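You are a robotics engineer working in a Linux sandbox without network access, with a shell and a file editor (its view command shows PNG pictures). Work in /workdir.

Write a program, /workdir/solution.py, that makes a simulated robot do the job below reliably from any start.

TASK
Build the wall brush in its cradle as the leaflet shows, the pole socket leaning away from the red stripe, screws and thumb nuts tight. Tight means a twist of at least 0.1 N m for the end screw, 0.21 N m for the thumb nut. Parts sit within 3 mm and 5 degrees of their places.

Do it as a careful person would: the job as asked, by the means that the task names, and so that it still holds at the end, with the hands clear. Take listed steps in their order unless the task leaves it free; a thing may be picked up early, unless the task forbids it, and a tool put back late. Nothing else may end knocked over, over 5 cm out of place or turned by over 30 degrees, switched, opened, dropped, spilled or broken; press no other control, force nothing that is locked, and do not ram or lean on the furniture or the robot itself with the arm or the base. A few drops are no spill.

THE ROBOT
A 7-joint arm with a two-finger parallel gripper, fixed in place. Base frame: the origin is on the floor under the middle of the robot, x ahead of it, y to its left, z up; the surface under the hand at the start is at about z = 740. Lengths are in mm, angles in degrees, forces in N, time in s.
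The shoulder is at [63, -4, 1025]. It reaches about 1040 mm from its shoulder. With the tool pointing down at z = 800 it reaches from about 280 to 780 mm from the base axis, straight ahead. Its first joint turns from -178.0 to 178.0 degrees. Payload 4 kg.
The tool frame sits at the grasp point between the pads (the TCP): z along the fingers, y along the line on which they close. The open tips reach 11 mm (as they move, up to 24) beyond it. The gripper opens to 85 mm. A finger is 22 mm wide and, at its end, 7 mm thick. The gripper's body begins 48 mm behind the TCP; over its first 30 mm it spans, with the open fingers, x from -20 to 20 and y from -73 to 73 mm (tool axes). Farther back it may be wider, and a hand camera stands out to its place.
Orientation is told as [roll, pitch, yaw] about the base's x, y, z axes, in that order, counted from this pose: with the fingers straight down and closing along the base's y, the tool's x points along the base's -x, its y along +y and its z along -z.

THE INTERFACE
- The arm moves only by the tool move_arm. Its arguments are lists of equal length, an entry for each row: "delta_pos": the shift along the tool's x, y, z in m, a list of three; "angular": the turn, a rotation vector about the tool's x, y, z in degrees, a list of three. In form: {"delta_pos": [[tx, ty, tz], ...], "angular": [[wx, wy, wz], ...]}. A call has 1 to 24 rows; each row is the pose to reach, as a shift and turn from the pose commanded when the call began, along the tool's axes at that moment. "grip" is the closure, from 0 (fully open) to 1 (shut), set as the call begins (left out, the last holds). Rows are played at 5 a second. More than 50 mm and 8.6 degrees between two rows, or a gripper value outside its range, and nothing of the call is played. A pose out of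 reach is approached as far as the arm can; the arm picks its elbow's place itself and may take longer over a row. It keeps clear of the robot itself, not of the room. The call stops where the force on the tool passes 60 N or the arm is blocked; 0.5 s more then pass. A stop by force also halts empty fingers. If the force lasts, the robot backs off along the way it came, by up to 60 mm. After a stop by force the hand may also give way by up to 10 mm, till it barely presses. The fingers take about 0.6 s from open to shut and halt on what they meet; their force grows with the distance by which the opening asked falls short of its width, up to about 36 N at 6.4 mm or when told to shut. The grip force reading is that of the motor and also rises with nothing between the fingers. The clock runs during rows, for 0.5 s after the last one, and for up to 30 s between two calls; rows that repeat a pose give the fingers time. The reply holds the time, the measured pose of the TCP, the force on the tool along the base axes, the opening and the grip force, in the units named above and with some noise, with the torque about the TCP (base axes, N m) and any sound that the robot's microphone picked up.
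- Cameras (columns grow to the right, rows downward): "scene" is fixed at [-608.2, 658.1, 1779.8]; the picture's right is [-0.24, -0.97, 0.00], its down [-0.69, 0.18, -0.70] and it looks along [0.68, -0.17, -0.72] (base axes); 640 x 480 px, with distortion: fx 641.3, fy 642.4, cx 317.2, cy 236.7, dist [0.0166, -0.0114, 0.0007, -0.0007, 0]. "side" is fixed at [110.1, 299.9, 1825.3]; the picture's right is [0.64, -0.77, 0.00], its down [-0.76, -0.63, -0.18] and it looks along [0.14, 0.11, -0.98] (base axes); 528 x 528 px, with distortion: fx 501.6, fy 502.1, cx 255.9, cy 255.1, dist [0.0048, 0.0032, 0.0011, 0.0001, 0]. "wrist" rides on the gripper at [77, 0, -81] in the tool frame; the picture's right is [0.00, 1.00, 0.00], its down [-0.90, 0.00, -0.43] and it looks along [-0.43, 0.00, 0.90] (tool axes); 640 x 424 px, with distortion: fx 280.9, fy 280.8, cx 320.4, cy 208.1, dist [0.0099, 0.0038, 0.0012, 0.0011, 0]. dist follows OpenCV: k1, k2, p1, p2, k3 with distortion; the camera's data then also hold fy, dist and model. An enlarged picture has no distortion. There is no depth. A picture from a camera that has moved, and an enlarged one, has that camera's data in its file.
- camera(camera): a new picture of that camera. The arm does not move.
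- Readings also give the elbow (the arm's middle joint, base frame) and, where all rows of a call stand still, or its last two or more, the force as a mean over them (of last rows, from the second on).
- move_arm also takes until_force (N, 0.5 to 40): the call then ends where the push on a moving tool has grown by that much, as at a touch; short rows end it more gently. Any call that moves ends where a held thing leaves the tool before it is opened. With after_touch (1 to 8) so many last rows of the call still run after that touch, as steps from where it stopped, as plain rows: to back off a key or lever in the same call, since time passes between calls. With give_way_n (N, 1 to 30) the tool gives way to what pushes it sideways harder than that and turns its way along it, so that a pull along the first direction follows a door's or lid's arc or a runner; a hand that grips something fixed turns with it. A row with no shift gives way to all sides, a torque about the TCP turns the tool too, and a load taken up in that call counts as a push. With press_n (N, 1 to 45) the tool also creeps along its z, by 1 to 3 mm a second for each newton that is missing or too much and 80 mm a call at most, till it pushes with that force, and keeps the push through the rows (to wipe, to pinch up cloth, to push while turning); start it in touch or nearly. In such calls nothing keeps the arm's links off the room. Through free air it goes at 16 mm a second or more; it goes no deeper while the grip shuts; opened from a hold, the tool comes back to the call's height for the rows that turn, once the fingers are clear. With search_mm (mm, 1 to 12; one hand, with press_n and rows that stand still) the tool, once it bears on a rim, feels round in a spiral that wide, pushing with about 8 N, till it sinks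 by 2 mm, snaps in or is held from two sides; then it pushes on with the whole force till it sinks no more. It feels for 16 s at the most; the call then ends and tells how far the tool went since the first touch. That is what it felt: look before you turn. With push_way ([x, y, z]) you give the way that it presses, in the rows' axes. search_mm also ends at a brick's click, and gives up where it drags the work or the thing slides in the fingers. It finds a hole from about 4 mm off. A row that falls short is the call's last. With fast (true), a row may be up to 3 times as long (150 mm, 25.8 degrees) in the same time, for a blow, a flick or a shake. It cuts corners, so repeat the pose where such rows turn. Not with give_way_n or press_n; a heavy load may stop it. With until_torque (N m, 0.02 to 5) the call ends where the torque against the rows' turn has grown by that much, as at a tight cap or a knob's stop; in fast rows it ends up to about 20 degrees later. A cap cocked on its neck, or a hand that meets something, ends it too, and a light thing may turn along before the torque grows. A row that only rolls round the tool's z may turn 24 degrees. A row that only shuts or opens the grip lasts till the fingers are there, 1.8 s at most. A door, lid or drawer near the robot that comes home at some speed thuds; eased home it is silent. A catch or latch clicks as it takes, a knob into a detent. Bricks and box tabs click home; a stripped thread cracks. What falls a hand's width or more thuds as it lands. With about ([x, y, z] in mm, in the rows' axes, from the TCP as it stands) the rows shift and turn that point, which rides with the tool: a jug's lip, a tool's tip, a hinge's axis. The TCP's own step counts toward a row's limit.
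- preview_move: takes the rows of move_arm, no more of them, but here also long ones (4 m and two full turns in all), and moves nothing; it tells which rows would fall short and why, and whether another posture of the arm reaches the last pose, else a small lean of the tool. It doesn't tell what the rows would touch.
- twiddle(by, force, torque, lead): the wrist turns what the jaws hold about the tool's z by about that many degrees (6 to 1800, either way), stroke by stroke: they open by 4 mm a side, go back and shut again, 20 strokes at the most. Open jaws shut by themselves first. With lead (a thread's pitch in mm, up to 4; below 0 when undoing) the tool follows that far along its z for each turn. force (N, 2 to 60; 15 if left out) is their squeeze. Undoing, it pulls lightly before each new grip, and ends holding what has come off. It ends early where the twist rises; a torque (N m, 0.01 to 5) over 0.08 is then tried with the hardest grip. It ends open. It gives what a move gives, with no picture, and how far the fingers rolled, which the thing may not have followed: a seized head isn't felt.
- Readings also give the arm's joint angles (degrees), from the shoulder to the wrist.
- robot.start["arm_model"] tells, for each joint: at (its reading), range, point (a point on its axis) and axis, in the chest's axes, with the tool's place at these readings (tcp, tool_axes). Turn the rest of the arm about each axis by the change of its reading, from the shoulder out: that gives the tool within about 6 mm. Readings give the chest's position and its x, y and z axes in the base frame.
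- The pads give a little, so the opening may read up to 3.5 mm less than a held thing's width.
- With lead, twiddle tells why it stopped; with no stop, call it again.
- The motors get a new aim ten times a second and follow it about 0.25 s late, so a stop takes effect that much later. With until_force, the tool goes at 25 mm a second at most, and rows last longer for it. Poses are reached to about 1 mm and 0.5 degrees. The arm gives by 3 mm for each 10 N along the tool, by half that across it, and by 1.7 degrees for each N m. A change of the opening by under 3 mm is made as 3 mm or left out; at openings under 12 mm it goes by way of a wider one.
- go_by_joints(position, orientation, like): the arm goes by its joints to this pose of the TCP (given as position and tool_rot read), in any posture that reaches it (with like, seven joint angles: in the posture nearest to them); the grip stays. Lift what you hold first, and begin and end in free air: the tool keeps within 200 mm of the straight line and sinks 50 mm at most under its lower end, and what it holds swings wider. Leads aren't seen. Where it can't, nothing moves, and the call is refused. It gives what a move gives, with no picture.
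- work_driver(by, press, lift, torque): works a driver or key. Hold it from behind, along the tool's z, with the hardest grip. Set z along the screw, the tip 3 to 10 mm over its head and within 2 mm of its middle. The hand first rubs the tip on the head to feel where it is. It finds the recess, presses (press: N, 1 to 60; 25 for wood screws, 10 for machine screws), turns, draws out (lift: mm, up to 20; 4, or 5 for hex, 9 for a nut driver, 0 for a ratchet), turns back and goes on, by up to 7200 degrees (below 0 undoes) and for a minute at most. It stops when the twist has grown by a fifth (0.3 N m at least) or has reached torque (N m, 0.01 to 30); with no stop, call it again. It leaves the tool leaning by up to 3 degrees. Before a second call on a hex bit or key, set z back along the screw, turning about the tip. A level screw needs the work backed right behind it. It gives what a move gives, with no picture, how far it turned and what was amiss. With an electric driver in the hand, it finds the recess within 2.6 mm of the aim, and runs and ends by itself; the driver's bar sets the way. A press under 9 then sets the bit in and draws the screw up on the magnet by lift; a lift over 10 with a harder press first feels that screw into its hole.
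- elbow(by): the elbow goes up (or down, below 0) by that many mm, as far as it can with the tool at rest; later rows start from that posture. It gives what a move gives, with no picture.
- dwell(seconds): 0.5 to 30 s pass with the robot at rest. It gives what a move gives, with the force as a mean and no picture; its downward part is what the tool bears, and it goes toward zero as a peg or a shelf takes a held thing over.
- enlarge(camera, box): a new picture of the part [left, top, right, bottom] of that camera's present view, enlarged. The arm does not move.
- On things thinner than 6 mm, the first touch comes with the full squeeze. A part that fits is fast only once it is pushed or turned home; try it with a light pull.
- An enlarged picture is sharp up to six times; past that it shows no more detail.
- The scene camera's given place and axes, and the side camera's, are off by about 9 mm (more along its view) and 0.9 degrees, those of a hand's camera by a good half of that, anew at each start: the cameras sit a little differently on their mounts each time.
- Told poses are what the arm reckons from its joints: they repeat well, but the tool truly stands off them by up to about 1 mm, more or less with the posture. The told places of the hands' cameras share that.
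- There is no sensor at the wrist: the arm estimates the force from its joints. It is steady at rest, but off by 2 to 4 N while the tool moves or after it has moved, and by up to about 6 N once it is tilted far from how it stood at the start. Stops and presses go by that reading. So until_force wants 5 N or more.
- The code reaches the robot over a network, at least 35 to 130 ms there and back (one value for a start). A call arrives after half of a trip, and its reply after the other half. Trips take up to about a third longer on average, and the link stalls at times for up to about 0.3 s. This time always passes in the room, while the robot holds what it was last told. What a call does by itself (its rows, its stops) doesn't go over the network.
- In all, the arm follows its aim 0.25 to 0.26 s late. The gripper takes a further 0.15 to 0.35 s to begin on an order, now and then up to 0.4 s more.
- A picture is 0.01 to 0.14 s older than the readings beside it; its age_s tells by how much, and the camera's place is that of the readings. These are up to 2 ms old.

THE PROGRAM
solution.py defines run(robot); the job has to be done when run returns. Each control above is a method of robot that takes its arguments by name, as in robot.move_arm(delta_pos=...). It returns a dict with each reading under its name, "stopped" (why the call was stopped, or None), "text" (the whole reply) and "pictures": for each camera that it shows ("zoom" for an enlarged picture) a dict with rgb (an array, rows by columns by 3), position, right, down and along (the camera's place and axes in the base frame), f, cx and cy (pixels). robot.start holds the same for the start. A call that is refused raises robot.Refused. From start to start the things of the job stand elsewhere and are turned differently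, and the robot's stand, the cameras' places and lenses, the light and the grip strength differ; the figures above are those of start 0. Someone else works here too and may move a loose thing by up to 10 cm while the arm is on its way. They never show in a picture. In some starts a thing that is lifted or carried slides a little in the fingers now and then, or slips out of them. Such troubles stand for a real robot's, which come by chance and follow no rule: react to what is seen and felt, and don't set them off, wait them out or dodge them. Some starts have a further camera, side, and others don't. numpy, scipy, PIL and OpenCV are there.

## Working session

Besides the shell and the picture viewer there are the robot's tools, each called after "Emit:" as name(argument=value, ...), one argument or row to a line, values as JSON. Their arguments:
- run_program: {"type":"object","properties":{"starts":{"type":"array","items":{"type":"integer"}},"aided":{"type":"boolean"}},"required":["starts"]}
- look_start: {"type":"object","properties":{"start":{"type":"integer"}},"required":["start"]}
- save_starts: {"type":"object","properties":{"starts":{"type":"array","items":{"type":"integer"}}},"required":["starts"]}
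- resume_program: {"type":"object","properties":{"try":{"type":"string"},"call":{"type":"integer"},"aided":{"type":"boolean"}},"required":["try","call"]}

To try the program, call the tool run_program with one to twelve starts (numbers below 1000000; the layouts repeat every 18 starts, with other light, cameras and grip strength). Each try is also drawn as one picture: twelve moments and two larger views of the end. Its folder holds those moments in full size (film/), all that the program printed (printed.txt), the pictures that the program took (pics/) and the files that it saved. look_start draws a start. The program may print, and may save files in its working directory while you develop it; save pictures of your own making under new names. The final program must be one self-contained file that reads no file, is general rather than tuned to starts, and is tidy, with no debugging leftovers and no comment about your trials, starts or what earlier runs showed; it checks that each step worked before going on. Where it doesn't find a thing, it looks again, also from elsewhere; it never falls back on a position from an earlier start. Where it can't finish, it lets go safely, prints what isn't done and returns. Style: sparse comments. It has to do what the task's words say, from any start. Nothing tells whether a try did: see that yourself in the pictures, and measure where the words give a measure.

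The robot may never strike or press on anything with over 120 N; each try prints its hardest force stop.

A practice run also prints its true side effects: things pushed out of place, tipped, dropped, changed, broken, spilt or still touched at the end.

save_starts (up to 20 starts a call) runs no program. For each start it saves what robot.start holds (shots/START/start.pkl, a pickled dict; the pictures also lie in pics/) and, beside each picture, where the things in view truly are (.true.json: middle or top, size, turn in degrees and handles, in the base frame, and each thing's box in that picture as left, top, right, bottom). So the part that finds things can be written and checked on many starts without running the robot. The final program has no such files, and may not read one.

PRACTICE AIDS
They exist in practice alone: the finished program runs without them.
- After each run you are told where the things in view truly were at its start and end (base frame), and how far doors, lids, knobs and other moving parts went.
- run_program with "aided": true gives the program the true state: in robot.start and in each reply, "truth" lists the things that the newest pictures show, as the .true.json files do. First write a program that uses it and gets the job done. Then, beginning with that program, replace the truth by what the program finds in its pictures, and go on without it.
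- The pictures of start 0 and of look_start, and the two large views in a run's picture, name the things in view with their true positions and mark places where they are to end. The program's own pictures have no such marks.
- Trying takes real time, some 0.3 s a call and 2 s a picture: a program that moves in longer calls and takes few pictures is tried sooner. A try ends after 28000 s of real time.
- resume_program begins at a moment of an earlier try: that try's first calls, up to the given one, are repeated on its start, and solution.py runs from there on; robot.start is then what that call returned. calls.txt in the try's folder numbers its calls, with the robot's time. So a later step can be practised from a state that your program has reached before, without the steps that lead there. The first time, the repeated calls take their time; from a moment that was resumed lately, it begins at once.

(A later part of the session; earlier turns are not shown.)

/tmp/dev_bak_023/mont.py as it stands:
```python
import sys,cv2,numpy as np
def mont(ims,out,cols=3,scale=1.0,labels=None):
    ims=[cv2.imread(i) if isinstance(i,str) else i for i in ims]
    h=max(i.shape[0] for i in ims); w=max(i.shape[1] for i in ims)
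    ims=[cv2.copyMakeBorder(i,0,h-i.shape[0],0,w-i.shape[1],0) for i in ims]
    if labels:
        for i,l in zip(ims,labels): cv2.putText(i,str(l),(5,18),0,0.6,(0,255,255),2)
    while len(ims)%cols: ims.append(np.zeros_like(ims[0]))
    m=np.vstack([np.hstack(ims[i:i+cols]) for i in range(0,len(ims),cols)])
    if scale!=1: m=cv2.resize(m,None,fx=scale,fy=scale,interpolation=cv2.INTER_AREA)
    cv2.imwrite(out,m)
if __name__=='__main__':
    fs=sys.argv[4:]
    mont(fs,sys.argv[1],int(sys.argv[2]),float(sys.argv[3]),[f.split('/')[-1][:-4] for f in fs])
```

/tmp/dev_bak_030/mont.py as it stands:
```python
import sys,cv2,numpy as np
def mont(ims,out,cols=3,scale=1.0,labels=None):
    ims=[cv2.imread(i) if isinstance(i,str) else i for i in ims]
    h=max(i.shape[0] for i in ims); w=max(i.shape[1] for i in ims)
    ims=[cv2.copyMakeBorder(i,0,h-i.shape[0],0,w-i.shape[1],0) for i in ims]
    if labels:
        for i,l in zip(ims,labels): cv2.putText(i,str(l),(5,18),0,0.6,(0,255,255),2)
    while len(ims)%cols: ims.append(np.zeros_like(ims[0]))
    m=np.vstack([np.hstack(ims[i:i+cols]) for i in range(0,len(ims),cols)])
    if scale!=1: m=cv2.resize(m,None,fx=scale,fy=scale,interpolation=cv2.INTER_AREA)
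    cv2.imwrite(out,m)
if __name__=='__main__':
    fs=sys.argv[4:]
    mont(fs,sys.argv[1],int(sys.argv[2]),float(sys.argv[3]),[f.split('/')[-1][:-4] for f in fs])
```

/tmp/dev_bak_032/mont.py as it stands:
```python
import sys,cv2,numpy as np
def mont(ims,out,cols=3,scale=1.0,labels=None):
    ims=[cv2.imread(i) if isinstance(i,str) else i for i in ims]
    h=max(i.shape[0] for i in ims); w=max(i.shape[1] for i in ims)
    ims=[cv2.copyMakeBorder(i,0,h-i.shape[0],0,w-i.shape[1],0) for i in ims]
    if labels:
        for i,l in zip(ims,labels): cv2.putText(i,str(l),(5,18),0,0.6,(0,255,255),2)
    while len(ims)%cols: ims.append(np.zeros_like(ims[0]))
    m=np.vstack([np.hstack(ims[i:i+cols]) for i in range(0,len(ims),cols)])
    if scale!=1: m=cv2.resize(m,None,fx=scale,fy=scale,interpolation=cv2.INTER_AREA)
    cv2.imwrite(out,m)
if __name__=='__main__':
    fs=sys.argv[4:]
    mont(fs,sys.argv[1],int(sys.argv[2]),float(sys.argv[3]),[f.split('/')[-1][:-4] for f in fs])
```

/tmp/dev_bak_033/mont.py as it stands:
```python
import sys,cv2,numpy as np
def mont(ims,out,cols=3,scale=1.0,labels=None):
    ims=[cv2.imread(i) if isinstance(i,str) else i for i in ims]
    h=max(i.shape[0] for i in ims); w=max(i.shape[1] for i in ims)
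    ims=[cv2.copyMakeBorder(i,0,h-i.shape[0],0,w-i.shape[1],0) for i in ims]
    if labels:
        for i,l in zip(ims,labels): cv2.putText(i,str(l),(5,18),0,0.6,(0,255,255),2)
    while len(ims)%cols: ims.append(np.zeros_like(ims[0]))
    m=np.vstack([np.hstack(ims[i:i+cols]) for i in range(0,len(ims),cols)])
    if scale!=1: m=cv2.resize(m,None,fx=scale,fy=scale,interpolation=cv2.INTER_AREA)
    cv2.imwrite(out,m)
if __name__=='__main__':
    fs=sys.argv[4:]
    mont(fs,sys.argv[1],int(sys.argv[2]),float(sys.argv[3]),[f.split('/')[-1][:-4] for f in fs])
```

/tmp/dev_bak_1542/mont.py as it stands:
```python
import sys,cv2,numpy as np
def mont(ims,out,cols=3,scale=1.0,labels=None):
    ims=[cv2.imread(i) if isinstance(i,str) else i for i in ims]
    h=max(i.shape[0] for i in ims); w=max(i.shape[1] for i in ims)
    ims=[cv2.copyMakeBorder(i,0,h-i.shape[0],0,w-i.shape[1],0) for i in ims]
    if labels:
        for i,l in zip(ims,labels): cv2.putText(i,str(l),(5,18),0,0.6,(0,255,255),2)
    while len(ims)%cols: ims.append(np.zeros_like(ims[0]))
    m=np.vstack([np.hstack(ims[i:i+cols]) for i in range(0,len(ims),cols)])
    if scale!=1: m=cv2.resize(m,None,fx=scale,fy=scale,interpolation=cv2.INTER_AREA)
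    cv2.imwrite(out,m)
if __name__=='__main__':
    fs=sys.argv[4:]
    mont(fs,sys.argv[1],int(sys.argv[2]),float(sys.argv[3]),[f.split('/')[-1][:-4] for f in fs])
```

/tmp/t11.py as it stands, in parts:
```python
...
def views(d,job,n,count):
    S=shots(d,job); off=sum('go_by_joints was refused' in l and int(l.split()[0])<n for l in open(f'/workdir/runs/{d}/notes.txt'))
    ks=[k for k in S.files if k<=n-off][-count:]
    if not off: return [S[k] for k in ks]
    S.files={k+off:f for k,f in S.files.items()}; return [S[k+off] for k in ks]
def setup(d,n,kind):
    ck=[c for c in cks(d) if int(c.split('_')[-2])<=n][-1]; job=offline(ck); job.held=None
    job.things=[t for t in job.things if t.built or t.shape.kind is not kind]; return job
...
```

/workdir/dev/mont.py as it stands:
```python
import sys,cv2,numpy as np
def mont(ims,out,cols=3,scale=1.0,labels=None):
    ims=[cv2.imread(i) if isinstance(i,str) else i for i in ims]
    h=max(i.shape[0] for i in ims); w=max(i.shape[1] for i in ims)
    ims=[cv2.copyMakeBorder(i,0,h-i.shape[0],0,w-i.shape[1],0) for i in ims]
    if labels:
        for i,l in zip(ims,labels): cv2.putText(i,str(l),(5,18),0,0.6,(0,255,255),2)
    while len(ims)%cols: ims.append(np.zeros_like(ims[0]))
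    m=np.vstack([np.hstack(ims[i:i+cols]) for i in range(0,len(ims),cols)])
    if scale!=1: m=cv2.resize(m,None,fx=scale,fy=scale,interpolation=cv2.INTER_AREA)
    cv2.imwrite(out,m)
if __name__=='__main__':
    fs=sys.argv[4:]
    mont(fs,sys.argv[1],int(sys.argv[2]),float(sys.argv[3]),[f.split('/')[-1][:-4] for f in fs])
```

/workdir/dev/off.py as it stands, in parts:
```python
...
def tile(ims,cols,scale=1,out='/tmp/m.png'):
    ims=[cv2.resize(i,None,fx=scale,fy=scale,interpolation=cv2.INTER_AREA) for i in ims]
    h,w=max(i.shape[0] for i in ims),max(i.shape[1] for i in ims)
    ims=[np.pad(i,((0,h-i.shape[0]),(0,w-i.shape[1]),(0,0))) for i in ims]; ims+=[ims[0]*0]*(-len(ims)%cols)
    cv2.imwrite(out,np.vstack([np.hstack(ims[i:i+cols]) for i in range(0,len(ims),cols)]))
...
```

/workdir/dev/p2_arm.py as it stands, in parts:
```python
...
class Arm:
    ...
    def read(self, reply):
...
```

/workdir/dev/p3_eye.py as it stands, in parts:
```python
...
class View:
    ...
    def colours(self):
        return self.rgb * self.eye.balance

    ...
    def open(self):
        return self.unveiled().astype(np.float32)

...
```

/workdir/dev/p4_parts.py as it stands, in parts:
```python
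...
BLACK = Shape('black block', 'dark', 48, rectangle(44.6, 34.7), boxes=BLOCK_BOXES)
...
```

```bash
cd /workdir; sed -n 100,114p runs/035_start104/notes.txt | cut -c1-160; echo; sed -n 28,72p runs/035_start94/notes.txt | cut -c1-220
```

```text
    return best_of(fit(shape, pose @ turn(z=angle), views, spread or TIPPED, wide, veils)
                   ~~~^^^^^^^^^^^^^^^^^^^^^^^^^^^^^^^^^^^^^^^^^^^^^^^^^^^^^^^^^^^^^^^^^^^
  File "solution.py", line 836, in fit
    traces = [trace(view, shape, base @ twist(x), reach, veils) for view, base in zip(views, bases)]
              ~~~~~^^^^^^^^^^^^^^^^^^^^^^^^^^^^^^^^^^^^^^^^^^^^
  File "solution.py", line 788, in trace
    points, normals = contour(view, shape, pose, veils)
                      ~~~~~~~^^^^^^^^^^^^^^^^^^^^^^^^^^
  File "solution.py", line 779, in contour
    points, normals = (silhouette if shape.solids else rim)(view, shape, pose)
                      ~~~~~~~~~~~~~~~~~~~~~~~~~~~~~~~~~~~~~^^^^^^^^^^^^^^^^^^^
  File "solution.py", line 770, in silhouette
    normals.append(unit(sides[np.searchsorted(run, steps) - 1])[:, ::-1] * [1, -1])
                        ~~~~~^^^^^^^^^^^^^^^^^^^^^^^^^^^^^^^^^
IndexError: index 6 is out of bounds for axis 0 with size 6

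73 TROUBLE the white block at -96 mm it slipped from the fingers 
77 ranked on_table [(0.65, 3, array([478., 534., 740.]), 0), (0.5, 0, array([469., 532., 740.]), 0), (0.49, 2, array([481., 535., 740.]), 1)] [true [-1.1 -0.6  0.2] y-1 t180]
82 ranked on_table [(0.56, 3, array([477., 533., 740.]), 1), (0.37, 1, array([478., 525., 740.]), 5), (0.33, 2, array([479., 534., 740.]), 8)] [true [-0.1  0.2  0.1] y-1 t180]
82 ranked on_things [(0.58, 3, array([477., 533., 743.]), 5), (np.float64(0.17), 3, array([471., 531., 742.]), 10), (np.float64(-0.02), 0, array([412., 517., 778.]), 34)] [true [ 1.7  1.2 -2.9] y-0 t180]
82 == done recovery 144.20 53
82 plan fallen white block None
85 sight fallen white block 0.87 [   1.    -2.2   -0.3   -0.1   -2.  -178.4] [true [ 0.3  2.5 -2.6] y-2 t180]
85 plan fallen white block None
90 sight fallen white block 0.83 [ 0.5 -5.7 -0.2 -0.9 -0.1 -3.1] [true [ 2.3 -2.4 -2.5] y1 t180]
93 pick fallen white block 43.50 30.70 [-0.2  0.9  0.9] [-0.2  0.1 -0.5 -0.3 -0.1  0.1]
99 lower fallen white block stopped in row 10: the force o [0.1 0.6 1.9] [-0.4  0.5  3.7  0.1 -0.2  0.3]
101 plan fallen white block (62, 16, array([ -0. , -10. ,  24.7,  31.3, -31.3,  86. ]))
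106 sight fallen white block 0.54 [-2.5 25.1  0.2 -0.7  0.6  3.6] [true [-12.7 -17.9   0.1] y-3 t180]
106 plan fallen white block (74, 16, array([ -0. , -10. ,  24.7,  31.3, -31.3,  86. ]))
110 sight fallen white block 0.00 [0. 0. 0. 0. 0. 0.] [true [-12.7 -17.9   0.1] y-3 t180]
112 ranked on_table [(0.69, 3, array([288., 558., 740.]), 0), (0.45, 2, array([286., 560., 740.]), 2), (0.45, 1, array([283., 551., 740.]), 1)] [true [0.3 0.3 0.2] y-0 t180]
116 ranked on_table [(0.37, 3, array([288., 558., 741.]), 3), (0.29, 1, array([282., 551., 740.]), 1), (0.28, 2, array([290., 556., 740.]), 8)] [true [-0.3 -0.3 -0.3] y0 t180]
116 ranked on_things [] []
120 ranked on_table [(0.51, 3, array([287., 557., 740.]), 4), (0.31, 1, array([284., 552., 740.]), 5), (0.3, 2, array([286., 561., 740.]), 3)] [true [-0.4 -0.6  0. ] y-0 t180]
120 ranked on_things [(np.float64(0.28), 0, array([169., 566., 739.]), 9), (np.float64(0.09), 2, array([172., 560., 794.]), 7), (np.float64(0.07), 3, array([171., 561., 785.]), 15)] [true [ 2.3 -2.4  1.1] y5 t0]
123 ranked on_table [(0.64, 3, array([288., 558., 740.]), 0), (0.44, 0, array([127., 461., 740.]), 0), (0.4, 1, array([283., 552., 740.]), 0)] [true [-0.2 -0.   0.2] y-0 t180]
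127 ranked on_table [(0.53, 3, array([288., 558., 740.]), 1), (0.34, 1, array([293., 564., 740.]), 3), (0.28, 2, array([285., 560., 740.]), 1)] [true [0.3 0.1 0.3] y-0 t180]
127 ranked on_things [(np.float64(-0.07), 1, array([322., 538., 745.]), 7)] [true [-35.3  18.7   2.7] y6 t180]
127 plan fallen white block None
129 sight fallen white block 0.93 [-0.4  3.8  0.3 -0.8 -0.   0.3] [true [2.5 3.5 0. ] y-0 t180]
133 pick fallen white block 45.90 31.90 [-0.3  0.8  0.2] [-0.1  0.1 -0.3  0.3  0.   0.2]
142 lower fallen white block None [-0.4 -1.7  6.8] [-0.  -0.1  0.5 -0.3 -0.1  0.1]
144 plan fallen white block (63, 16, array([ -0. , -10. ,  24.7,  31.3, -31.3,  86. ]))
148 sight fallen white block 0.62 [  -2.5   16.8    0.    -0.7   -1.  -178.3] [true [-11.7  -7.5   0.2] y19 t180]
148 plan fallen white block None
151 sight fallen white block 0.26 [  -7.6   -8.1   -0.1   -0.2    0.1 -100.6] [true [-22.5  -5.3   0.5] y-60 t180]
153 ranked on_table [(0.7, 3, array([283., 553., 740.]), 0), (0.48, 1, array([276., 549., 740.]), 1), (0.45, 2, array([281., 554., 740.]), 0)] [true [4.9 5.2 0.2] y21 t180]
157 ranked on_table [(0.49, 3, array([283., 552., 741.]), 1), (0.31, 0, array([278., 549., 740.]), 0), (np.float64(0.29), 1, array([288., 558., 740.]), 4)] [true [ 4.9  5.5 -0.3] y21 t180]
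157 ranked on_things [(np.float64(-0.0), 0, array([276., 601., 755.]), 76), (np.float64(-0.02), 1, array([263., 574., 753.]), 19), (np.float64(-0.03), 2, array([239., 565., 752.]), 22)] [true [ 23.5 -23.    3.6] y-19 t18
161 ranked on_table [(0.49, 3, array([284., 553., 740.]), 1), (0.35, 1, array([274., 548., 740.]), 5), (0.33, 0, array([276., 552., 740.]), 0)] [true [4.6 5.5 0. ] y21 t180]
161 ranked on_things [(0.81, 0, array([175., 561., 742.]), 1), (0.81, 0, array([175., 561., 742.]), 1), (np.float64(0.41), 2, array([186., 571., 756.]), 71)] [true [-1.5  0.  -1.7] y0 t0]
161 plan white block (4, 16, array([ 0. ,  0. , 55.9,  0. ,  0. ,  0. ]))
165 sight white block 0.78 [-1.2  1.4 -0.  -0.   0.   0. ] [true [ 0.3 -0.4 -1.6] y0 t0]
171 pick white block 35.90 31.90 [0.6 1.2 0.6] [-0.1  0.5 -0.7 -0.2  0.   0.2]
173 hold white block 1.00 [-0.   0.5 -0.8  0.2  0.6  0.2] 1.00 [ 0.4  0.7 -1.2  0.4  0.4  0.2] [true [  0.9  -1.  -14. ] y0 t0]
177 hold white block 1.00 [ 0.   0.  -0.1  0.   0.  -0. ] 1.00 [ 0.4  0.3 -0.3  0.3 -0.2  0.1] [true [-114.3   91.4  -64.1] y6 t180]
178 remeasure frame 0.93 [ 0.5 -0.  -0.   0.  -0.  -0. ] [true [-0.5  0.5  0. ] y-0 t0]
183 lower white block stopped in row 12: the force o [-0.2  0.6 -0.2] [0.2 0.4 3.6 0.2 0.3 0.1]
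186 remeasure white block 1.00 [ 0.4  0.2 -0.   0.   0.  -0. ] [true [-114.9   91.   -14. ] y6 t180]
186 == done the white block at -96 mm 431.20 161
```

```bash
cd /workdir; sed -n 119,152p runs/035_start94/notes.txt | cut -c1-240; echo; sed -n 81,126p runs/035_start93/notes.txt | cut -c1-240; echo; sed -n 118,142p runs/035_start97/notes.txt | cut -c1-240
```

```text
303 == done the yellow block at 0 mm 664.50 233
318 chart tool block [0.84, 0.36, 0.33, 0.22] [true [-0.1 -0.5  0. ] y-0 t0]
318 chart back [0.9, 0.63, 0.61, 0.56] [true [ 0.3 -0.3  0.5] y-1 t0]
318 chart socket [0.86, 0.47, 0.44, 0.31] [true [ 0.  -0.2  0.3] y-0 t0]
318 chart white block [0.39, 0.29, 0.27, 0.23] [true [-138.1 -205.    14. ] y36 t0]
318 chart fallen white block [0.29, 0.25, 0.21, 0.14] [true [-484.7  139.3   21.7] y68 t0]
318 chart fallen white block [0.48, 0.32, 0.31, 0.19] [true [-345.8   37.1   16.8] y31 t0]
318 chart fallen white block [0.41, 0.3, 0.24, 0.2] [true [-359.6   42.8   14.2] y-62 t0]
318 chart frame rest [0.85, 0.45, 0.43, 0.39] 
318 chart black block [0.43, 0.43, 0.36, 0.31] [true [ 1.5 -2.1 39. ] y0 t77]
318 chart screw block [0.92, 0.52, 0.51, 0.21] [true [-0.2 -0.   0. ] y-0 t0]
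318 chart thumb nut [0.75, 0.72, 0.23, 0.19, 0.17] [true [0.2 0.4 0.5] y-0 t0] [true [0.3 0.2 0.5] y-0 t0]
318 chart upright screw [0.57, 0.54, 0.04, -0.09, -0.17] [true [-25.8 322.8  -9.3] y-37 t82] [true [ 551.3 -592.6   -9.3] y-112 t82]
318 plan black block None
318 drag black block [1013.    64.1  788. ] [-39.   22.5   0. ] False [true [-576.   368.9   14. ] y90 t0]
318 TROUBLE the black block at 48 mm the black block cannot be reached 
322 ranked on_table [(0.49, 0, array([1094.,   98.,  740.]), 0), (0.44, 3, array([1115.,  102.,  740.]), 0), (0.42, 0, array([1113.,  117.,  740.]), 0)] [true [-656.6  335.1   14. ] y-89 t0]
322 TROUBLE recovering there is no place to look from 
323 == done recovery 709.30 252
339 chart tool block [0.8, 0.37, 0.26, 0.23] 
339 chart back [0.92, 0.64, 0.64, 0.57] [true [-0.6 -0.5  0.5] y-0 t0]
339 chart socket [0.87, 0.47, 0.42, 0.26] [true [-0.8 -0.4  0.3] y-0 t0]
339 chart white block [0.51, 0.38, 0.37, 0.33] [true [ 303.6 -209.2    0. ] y70 t180]
339 chart frame rest [0.8, 0.44, 0.41, 0.37] 
339 chart black block [0.34, 0.31, 0.28, 0.17] [true [ 289.5 -233.2   39. ] y-84 t77]
339 chart fallen black block [0.4, 0.31, 0.29, 0.29] [true [-6.2  2.8 47. ] y1 t77]
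339 chart fallen black block [0.32, 0.3, 0.29, 0.24] [true [ 5.6  8.  42.2] y6 t77]
339 chart fallen black block [0.37, 0.34, 0.28, 0.25] [true [-2.9  2.8 39.6] y87 t77]
339 chart screw block [0.92, 0.54, 0.52, 0.13] 
339 chart thumb nut [0.7, 0.68, 0.2, 0.16, 0.12] [true [-0.7 -0.2  0.5] y0 t0] [true [-0.6 -0.1  0.5] y0 t0]
339 chart upright screw [0.47, 0.46, 0.38, -0.19, -0.44] [true [-124.7  238.    -9.3] y-37 t82] [true [ 435.3 -691.4   -9.3] y-112 t82]
339 chart screw [0.33, 0.25, 0.22, 0.2, 0.2] [true [ 0.  -0.9 -1.3] y-173 t82] [true [ 0.6  1.2 -1.3] y176 t82]
339 END ['the black block at 48 mm', 'the white block at 96 mm']

209 DROP screw [ -4.9 -66.  100.5] [419.6 355.9 840.5]
209 TROUBLE the screw at -136 mm it slipped from the fingers 
212 ranked on_table [(0.19, 0, array([481., 218., 740.]), 0), (0.03, 0, array([352., 333., 740.]), 0), (-0.29, 0, array([396., 270., 740.]), 0)] [true [ -3.3 133.9  -1.3] y92 t82]
217 ranked on_table [(0.21, 1, array([267., 288., 740.]), 0), (-0.05, 0, array([280., 291., 740.]), 0), (-0.27, 0, array([303., 260., 740.]), 0)] [true [208.6  64.3   6.7] y134 t82]
217 == done recovery 377.20 47
217 plan screw (23, 16, array([ 14. ,  -0. ,  26.6,  18.8,  -0. , 179. ]))
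222 sight screw 0.83 [ 0.1  0.9  0.  -0.   0.  -3.1] [true [ 1.1 -0.5 -1.3] y-180 t82]
226 pick screw 10.90 32.60 [0.1 0.5 0. ] [-0.2  0.1 -0.5  0.2  0.3 -0.3]
228 outline 0.78 [ 0.1 -0.5  0.2 -0.   1.5  1. ] [true [ 1.1  0.1 -1.3] y160 t82]
233 outline 0.85 [-0.   0.   0.   0.   0.2 -0.3] [true [1.3 0.2 0.2] y176 t1]
235 outline 0.87 [-0.1 -0.1 -0.  -0.   0.2 -0.7] [true [1.6 0.3 0.2] y-177 t2]
236 hole 0.84 [ 0.2 -0.1] ahead 0.12
238 lower screw None [-1.1 -1.   4.6] [-2.9 -0.1 -0.3 -0.2  0.2  0.1]
241 head 0.75 [0.1 0.1 0.  0.  0.  0. ]
241 == done the screw at -136 mm 425.20 52
260 chart tool block [0.76, 0.3, 0.24, 0.22] [true [ 1.7 -0.5  0. ] y-0 t0]
260 chart socket [0.84, 0.49, 0.48, 0.27] [true [1.6 0.1 0.3] y-0 t0]
260 chart frame rest [0.85, 0.46, 0.45, 0.37] 
260 chart screw block [0.92, 0.52, 0.52, 0.3] [true [ 1.8 -0.   0. ] y-0 t0]
260 chart thumb nut [0.83, 0.76, 0.2, 0.17, 0.15] [true [2.3 0.5 0.5] y0 t0] [true [2.1 0.5 0.5] y-0 t0]
260 chart upright screw [0.54, -0.07, -0.11, -0.12] [true [-303.7  465.    -1.3] y137 t82]
260 plan upright screw (10, 16, array([  -1.5,   -2.6,   41.4,    7.3,    4.2, -119.8]))
263 sight upright screw -1.52 [-1.8 -1.1  0.   0.   0.   0. ] [true [-301.7  464.5   -1.3] y137 t82]
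265 ranked on_table [(0.5, 0, array([ 793., -125.,  740.]), 0), (0.43, 0, array([887., -31., 740.]), 0), (0.32, 1, array([903., -25., 740.]), 0)] [true [-315.8  476.9   -1.3] y92 t82]
267 ranked on_table [(0.31, 1, array([ 802., -124.,  740.]), 0), (-0.24, 0, array([ 792., -126.,  740.]), 0)] [true [-325.8  476.     6.7] y81 t82]
269 ranked on_table [(0.31, 1, array([903., -21., 740.]), 0), (-0.24, 0, array([893., -25., 740.]), 0)] [true [-427.5  373.4    6.7] y76 t82]
272 ranked on_table [(0.47, 0, array([ 788., -126.,  740.]), 0), (0.43, 0, array([882., -32., 740.]), 0), (0.32, 1, array([ 801., -127.,  740.]), 0)] [true [-311.1  478.1   -1.3] y92 t82]
274 ranked on_table [(0.31, 1, array([ 802., -124.,  740.]), 0), (-0.25, 0, array([ 792., -126.,  740.]), 0)] [true [-325.8  476.4    6.7] y84 t82]
276 ranked on_table [(0.32, 1, array([903., -23., 740.]), 0), (-0.26, 0, array([893., -24., 740.]), 0)] [true [-427.5  374.9    6.7] y84 t82]
291 chart tool block [0.72, 0.26, 0.24, 0.15] 
291 chart socket [0.86, 0.45, 0.43, 0.27] [true [-0.6  0.6  0.3] y-0 t0]
291 chart frame rest [0.73, 0.38, 0.36, 0.3] 
291 chart screw block [0.9, 0.51, 0.47, 0.28] 
291 chart thumb nut [0.8, 0.79, 0.16, 0.16, 0.12] [true [0.9 1.1 0.5] y0 t0] [true [0.1 1.2 0.5] y0 t0]
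291 chart upright screw [0.49, -0.05, -0.41, -0.41] [true [ 317.8 -315.4   49.6] y-159 t0]
291 chart screw [0.23, 0.23, 0.21, 0.19] [true [ 332.8 -330.8   57.6] y-167 t0]
291 plan screw (37, 16, array([ 16.6,  -0. ,  27. ,  49.6,  -0. , 173. ]))
293 sight screw 0.24 [-2.6 -3.   0.  -0.  -0.  22.4] [true [ 336.7 -330.    57.6] y171 t0]
297 ranked on_table [(0.51, 0, array([-48., 727., 740.]), 0), (0.47, 0, array([ 46., 821., 740.]), 0), (0.4, 0, array([140., 915., 740.]), 0)] [true [ 423.9 -231.4   49.7] y156 t0]
299 ranked on_table [(0.28, 1, array([-51., 731., 740.]), 0), (-0.27, 0, array([-53., 724., 740.]), 0)] [true [ 426.  -234.7   57.7] y88 t0]
301 ranked on_table [(0.3, 1, array([ 37., 822., 740.]), 0), (-0.28, 0, array([ 48., 825., 740.]), 0)] [true [ 337.9 -325.9   57.7] y-33 t0]
304 ranked on_table [(0.38, 0, array([ 44., 817., 740.]), 0), (0.37, 0, array([138., 910., 740.]), 0), (0.35, 0, array([-49., 723., 740.]), 0)] [true [ 331.8 -320.6   49.7] y156 t0]
306 ranked on_table [(0.31, 1, array([ 37., 823., 740.]), 0), (-0.25, 0, array([ 46., 825., 740.]), 0)] [true [ 338.  -327.2   57.7] y-26 t0]
306 TROUBLE the screw at 136 mm there is no place to look from 
307 == done recovery 553.20 85
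307 END ['the screw at 136 mm', 'the socket']

302 DROP screwdriver [215.7 -16.5 108. ] [610.9 164.1 848. ]
302 TROUBLE tightening the screw at 136 mm it slipped from the fingers 
305 ranked on_table [(0.3, 0, array([473., 285., 740.]), 0), (0.09, 0, array([502., 230., 740.]), 0), (0.05, 0, array([428., 294., 740.]), 0)] [true [213.2  47.4  -1.8] y-0 t87]
307 ranked on_table [(0.07, 0, array([502., 227., 740.]), 0)] [true [190.2 109.5  -1.8] y-0 t87]
309 ranked on_table [(0.13, 0, array([515., 225., 740.]), 0), (0.06, 0, array([461., 249., 740.]), 0)] [true [231.2  47.4  -2.1] y-0 t87]
309 == done recovery 534.50 79
324 chart tool block [0.88, 0.43, 0.37, 0.29] 
324 chart fallen screwdriver [0.81, 0.4] 
324 chart socket [0.87, 0.43, 0.43, 0.25] [true [1.1 0.2 0.3] y0 t0]
324 chart frame rest [0.85, 0.46, 0.46, 0.38] 
324 chart screw block [0.83, 0.47, 0.46, 0.28] 
324 chart thumb nut [0.84, 0.8, 0.15, 0.13, 0.09] [true [1.  0.  0.5] y-0 t0] [true [1.4 0.7 0.5] y0 t0]
324 plan fallen screwdriver (22, 16, array([ -0. , -16.6,  28. ,  34.4,  34.4, -85.1]))
333 sight fallen screwdriver 0.68 [-1.1  4.1  0.  -3.5  0.   0.2] [true [-0.6  0.6  1. ] y-0 t87]
337 pick fallen screwdriver 31.20 29.80 [ 2.1 -0.5  0.9] [ 0.4  0.1 -0.4  0.5  0.2 -0.1]
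341 sight tool block 0.00 [0. 0. 0. 0. 0. 0.] [true [ 0.7 -0.1  0. ] y0 t0]
344 ranked on_table [(0.61, 0, array([708.,  12., 740.]), 0), (0.32, 0, array([576.,   1., 740.]), 0), (0.22, 0, array([583., -25., 740.]), 0)] [true [0.1 0.3 0. ] y1 t0]
344 TROUBLE tightening the screw at 136 mm there is no place to look from 
359 chart tool block [0.4, 0.28, 0.28, 0.24] 
359 chart socket [0.63, 0.35, 0.34, 0.22] [true [-0.5  0.3  0.3] y0 t0]
359 chart frame rest [0.71, 0.38, 0.35, 0.35] 
359 chart screw block [0.81, 0.51, 0.45, 0.31] 
359 chart thumb nut [0.82, 0.43, 0.15, 0.14, 0.14] [true [-0.3  0.9  0.5] y0 t0] [true [0.1 1.  0.5] y0 t0]
359 END ['tightening the screw at 136 mm', 'putting the screwdriver back']
```

```bash
cd /workdir; ls runs/035_start94 | head -30; ls runs/035_start94/pics | head; cat /tmp/t11.py; cat /tmp/t15.py; cat dev/off.py; nproc
```

```text
calls.txt
ck_0042_1.pkl
ck_0062_2.pkl
ck_0082_3.pkl
ck_0186_4.pkl
ck_0203_5.pkl
ck_0279_6.pkl
ck_0303_7.pkl
ck_0323_8.pkl
film
film.png
fit_0049_sight.jpg
fit_0054_hold.jpg
fit_0056_hold.jpg
fit_0062_remeasure.jpg
fit_0065_sight.jpg
fit_0070_hold.jpg
fit_0077_ranked.jpg
fit_0082_ranked.jpg
fit_0085_sight.jpg
fit_0090_sight.jpg
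fit_0106_sight.jpg
fit_0110_sight.jpg
fit_0112_ranked.jpg
fit_0116_ranked.jpg
fit_0120_ranked.jpg
fit_0123_ranked.jpg
fit_0127_ranked.jpg
fit_0129_sight.jpg
fit_0148_sight.jpg
000_scene.json
000_scene.png
000_side.json
000_side.png
000_wrist.json
000_wrist.png
006_zoom.json
006_zoom.png
008_zoom.json
008_zoom.png
import glob,sys
exec(open('/workdir/dev/off.py').read())
def err(*a): return ''
def note(*a,show=None): pass
def views(d,job,n,count):
    S=shots(d,job); off=sum('go_by_joints was refused' in l and int(l.split()[0])<n for l in open(f'/workdir/runs/{d}/notes.txt'))
    ks=[k for k in S.files if k<=n-off][-count:]
    if not off: return [S[k] for k in ks]
    S.files={k+off:f for k,f in S.files.items()}; return [S[k+off] for k in ks]
def setup(d,n,kind):
    ck=[c for c in cks(d) if int(c.split('_')[-2])<=n][-1]; job=offline(ck); job.held=None
    job.things=[t for t in job.things if t.built or t.shape.kind is not kind]; return job
CASES=[('73',55,FRAME),('75',57,FRAME),('84',48,FRAME),('84',68,FRAME),('76',76,WHITE),('87',76,WHITE),('80',94,WHITE),('76',365,NUT),('74',406,NUT),('74',456,NUT),
 ('77',218,BLACK),('77',244,BLACK),('78',165,BLACK),('78',173,BLACK),('78',193,BLACK),('78',204,BLACK),('80',157,BLACK),('80',166,BLACK),('80',173,BLACK),('80',180,BLACK),('80',187,BLACK),('78',121,WHITE)]
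if __name__=='__main__':
  for d,n,kind in CASES[int(sys.argv[1])::2]:
    d='033_start'+d; job=setup(d,n,kind); V=views(d,job,n,2)
    mid=np.mean([v.cast([np.array(v.rgb.shape[1::-1])/2],job.level+50)[0] for v in V],0); mid[2]=job.level
    t=time.time(); a=job.on_table(kind,mid,90,V,2); b=job.on_things(kind,mid,90,V)
    line=[l for l in open(f'/workdir/runs/{d}/notes.txt') if l.startswith(f'{n} perched')][0]
    p=np.array(re.findall(r'[-\d.]+',re.search(r'array\((.*?)\)',line)[1]),float); tr=np.array(re.search(r'true \[(.*?)\]',line)[1].split(),float)
    f=lambda L:[(round(m,2),states(kind).index(x.shape),x.place.round().astype(int).tolist(),round(slope(x.pose))) for m,x in L[:2]]
    print(d[-2:],n,kind.name,'T',(p+tr)[:2].round(),line.split()[-1][:4],'| tab',f(a)[:1],'| on',f(b),round(time.time()-t),flush=True)
exec(open('/tmp/t14.py').read().split("C=[")[0])
def both(shape,pose,views,veils=(),spread=None):
    return best_of([old(shape,pose,views,veils,spread),new(shape,pose,views,veils,spread)])
C=[('033_start77',n,BLACK,(278,554),2) for n in ((204,206),(222,224),(224,),(230,),(232,234),(247,249))]+[('033_start87',n,BLACK,(100,567),1) for n in ((191,193),(193,195),(193,))]+[('033_start87',(120,123),BLACK,(431,551),1),('033_start74',(353,355),SOCKET,(563,454),1),('033_start77',(150,152),WHITE,(253,568),0)]
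ims=[]
for d,ns,kind,xy,k in C[int(sys.argv[1])::2]:
    job=setup(d,ns[0],kind); V=[views(d,job,n,1)[0] for n in ns]; mid=np.r_[xy,job.level]; out=[]
    for i,sh in enumerate(states(kind)):
        sc,p0=plan_around(sh,mid,25).match(sh,V,1)[0]; r=[f(sh,p0,V,boxes_of(job.others())) for f in (old,new)]
        out.append(f"{'*'*(i==k)}{sc:.2f}:{r[0][1]:.2f},{r[1][1]:.2f}")
        if i==k and len(ns)==1: ims.append(drawsil(V[0],[(sh,r[1][0],(0,255,0))],60))
    print(d[-2:],ns,kind.name[:5],out,flush=True)
if ims: tile(ims,3,1,f'/tmp/m{sys.argv[1]}.png')
import os; os.chdir('/tmp')
exec(open('/workdir/dev/load.py').read())
exec(open('/workdir/dev/devrun.py').read())
class R0:
    start={}; Refused=Exception
def offline(ck):
    st=pickle.load(open(ck,'rb')); r=R0(); r.start={}
    return restore(r,st)
def note(*a,show=None): print(*a)

import json
def picture(job,f,opening,tool):
    m=json.load(open(f[:-4]+'.json')); m['rgb']=cv2.imread(f)[...,::-1]; return View(job.eye,m,tool,opening)
def drawsil(v,items,crop=None):
    im=np.clip(v.colours[...,::-1],0,255).astype(np.uint8).copy()
    for sh,T,col in items:
        for p in v.project(apply(T,contour(v,sh,T)[0])): cv2.circle(im,(int(round(p[0]*16)),int(round(p[1]*16))),9,col,-1,cv2.LINE_AA,4)
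    if crop:
        c=v.project(items[0][1][:3,3]); k=scale_at(v,items[0][1][:3,3])*crop/160
        im=cv2.warpAffine(im,np.array([[k,0,c[0]-160*k],[0,k,c[1]-160*k]]),(320,320),flags=cv2.WARP_INVERSE_MAP|cv2.INTER_LINEAR)
    return im
def zooms(d): return sorted(glob.glob(f'/workdir/runs/{d}/pics/*_zoom.png'),key=lambda f:int(os.path.basename(f).split('_')[0]))
def shots(d,job):
    """{call number: View} of a try"""
    calls=[int(l.split()[0].rstrip('.:')) for l in open(f'/workdir/runs/{d}/calls.txt') if 'enlarge' in l]
    w={int(l.split()[0]):float(l.split(' w')[-1].split()[0]) for l in (x.split(' q[')[0] for x in open(f'/workdir/runs/{d}/moves.txt'))}
    P={}
    for l in open(f'/workdir/runs/{d}/moves.txt'):
        m=re.search(r'-> (\[.*?\]) (\[.*?\])',l); T=shift(*eval(m[1])); T[:3,:3]=Rotation.from_euler('xyz',eval(m[2]),degrees=True).as_matrix(); P[int(l.split()[0])]=T@TOOL_DOWN
    class D(dict):
        def __missing__(s,n): k=max(k for k in w if k<=n); return picture(job,s.files[n],w[k],P[k])
    o=D(); o.files=dict(list(zip(calls[::-1],zooms(d)[::-1]))[::-1]); return o
def tile(ims,cols,scale=1,out='/tmp/m.png'):
    ims=[cv2.resize(i,None,fx=scale,fy=scale,interpolation=cv2.INTER_AREA) for i in ims]
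    h,w=max(i.shape[0] for i in ims),max(i.shape[1] for i in ims)
    ims=[np.pad(i,((0,h-i.shape[0]),(0,w-i.shape[1]),(0,0))) for i in ims]; ims+=[ims[0]*0]*(-len(ims)%cols)
    cv2.imwrite(out,np.vstack([np.hstack(ims[i:i+cols]) for i in range(0,len(ims),cols)]))
def cks(d): return sorted(glob.glob(f'/workdir/runs/{d}/ck_*.pkl'))
import glob
Eye.last=None
2
```

```bash
cd /workdir; python3 dev/mont.py /tmp/m.png 3 0.8 runs/035_start94/fit_00{82_ranked,85_sight,90_sight}.jpg runs/035_start94/fit_01{06_sight,16_ranked,48_sight}.jpg
```

```text
(no output)
```

View /tmp/m.png

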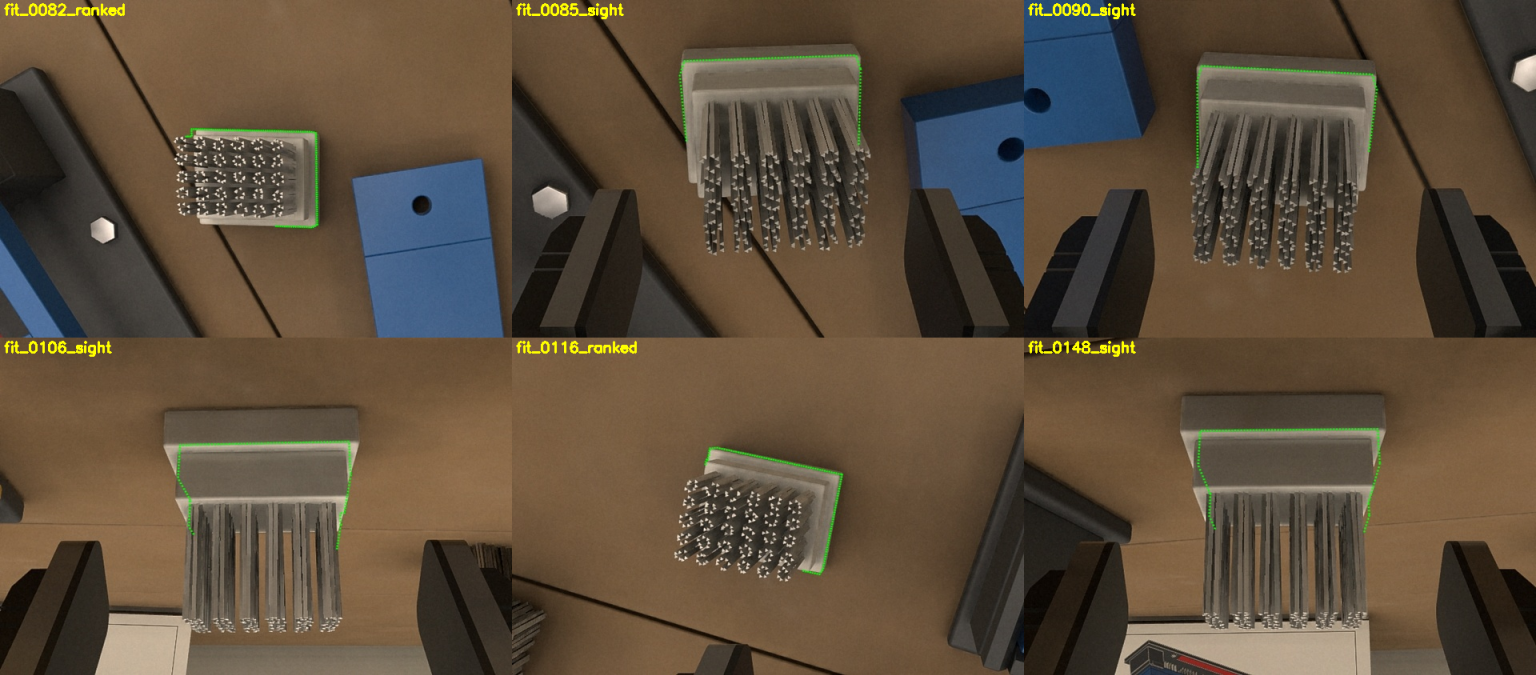

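```bash
cd /workdir; cp -r dev /tmp/dev_bak_035; cat > /tmp/t20.py <<'E'
exec(open('/tmp/t11.py').read().split("if __name__")[0])
import glob
ims=[]
for d,n in [('035_start94',106),('035_start94',116),('035_start90',None),('035_start104',None),('035_start96',None),('035_start97',None)]:
    if n is None:
        L=[int(l.split()[0]) for l in open(f'/workdir/runs/{d}/notes.txt') if 'ranked on_things' in l]; n=L[min(1,len(L)-1)]
    job=setup(d,n,BLACK); v=views(d,job,n,1)[0]; c=cv2.GaussianBlur(v.colours,None,0.8)+1
    ratio=c[...,2]/c[...,0]
    im=np.clip(v.colours[...,::-1]*1.3,0,255).astype(np.uint8)
    m=cv2.applyColorMap(np.clip((ratio-0.45)/0.45*255,0,255).astype(np.uint8),cv2.COLORMAP_JET)
    ims+=[im,m]
tile(ims,4,0.6)
E
python3 /tmp/t20.py
```

```text
(no output)
```

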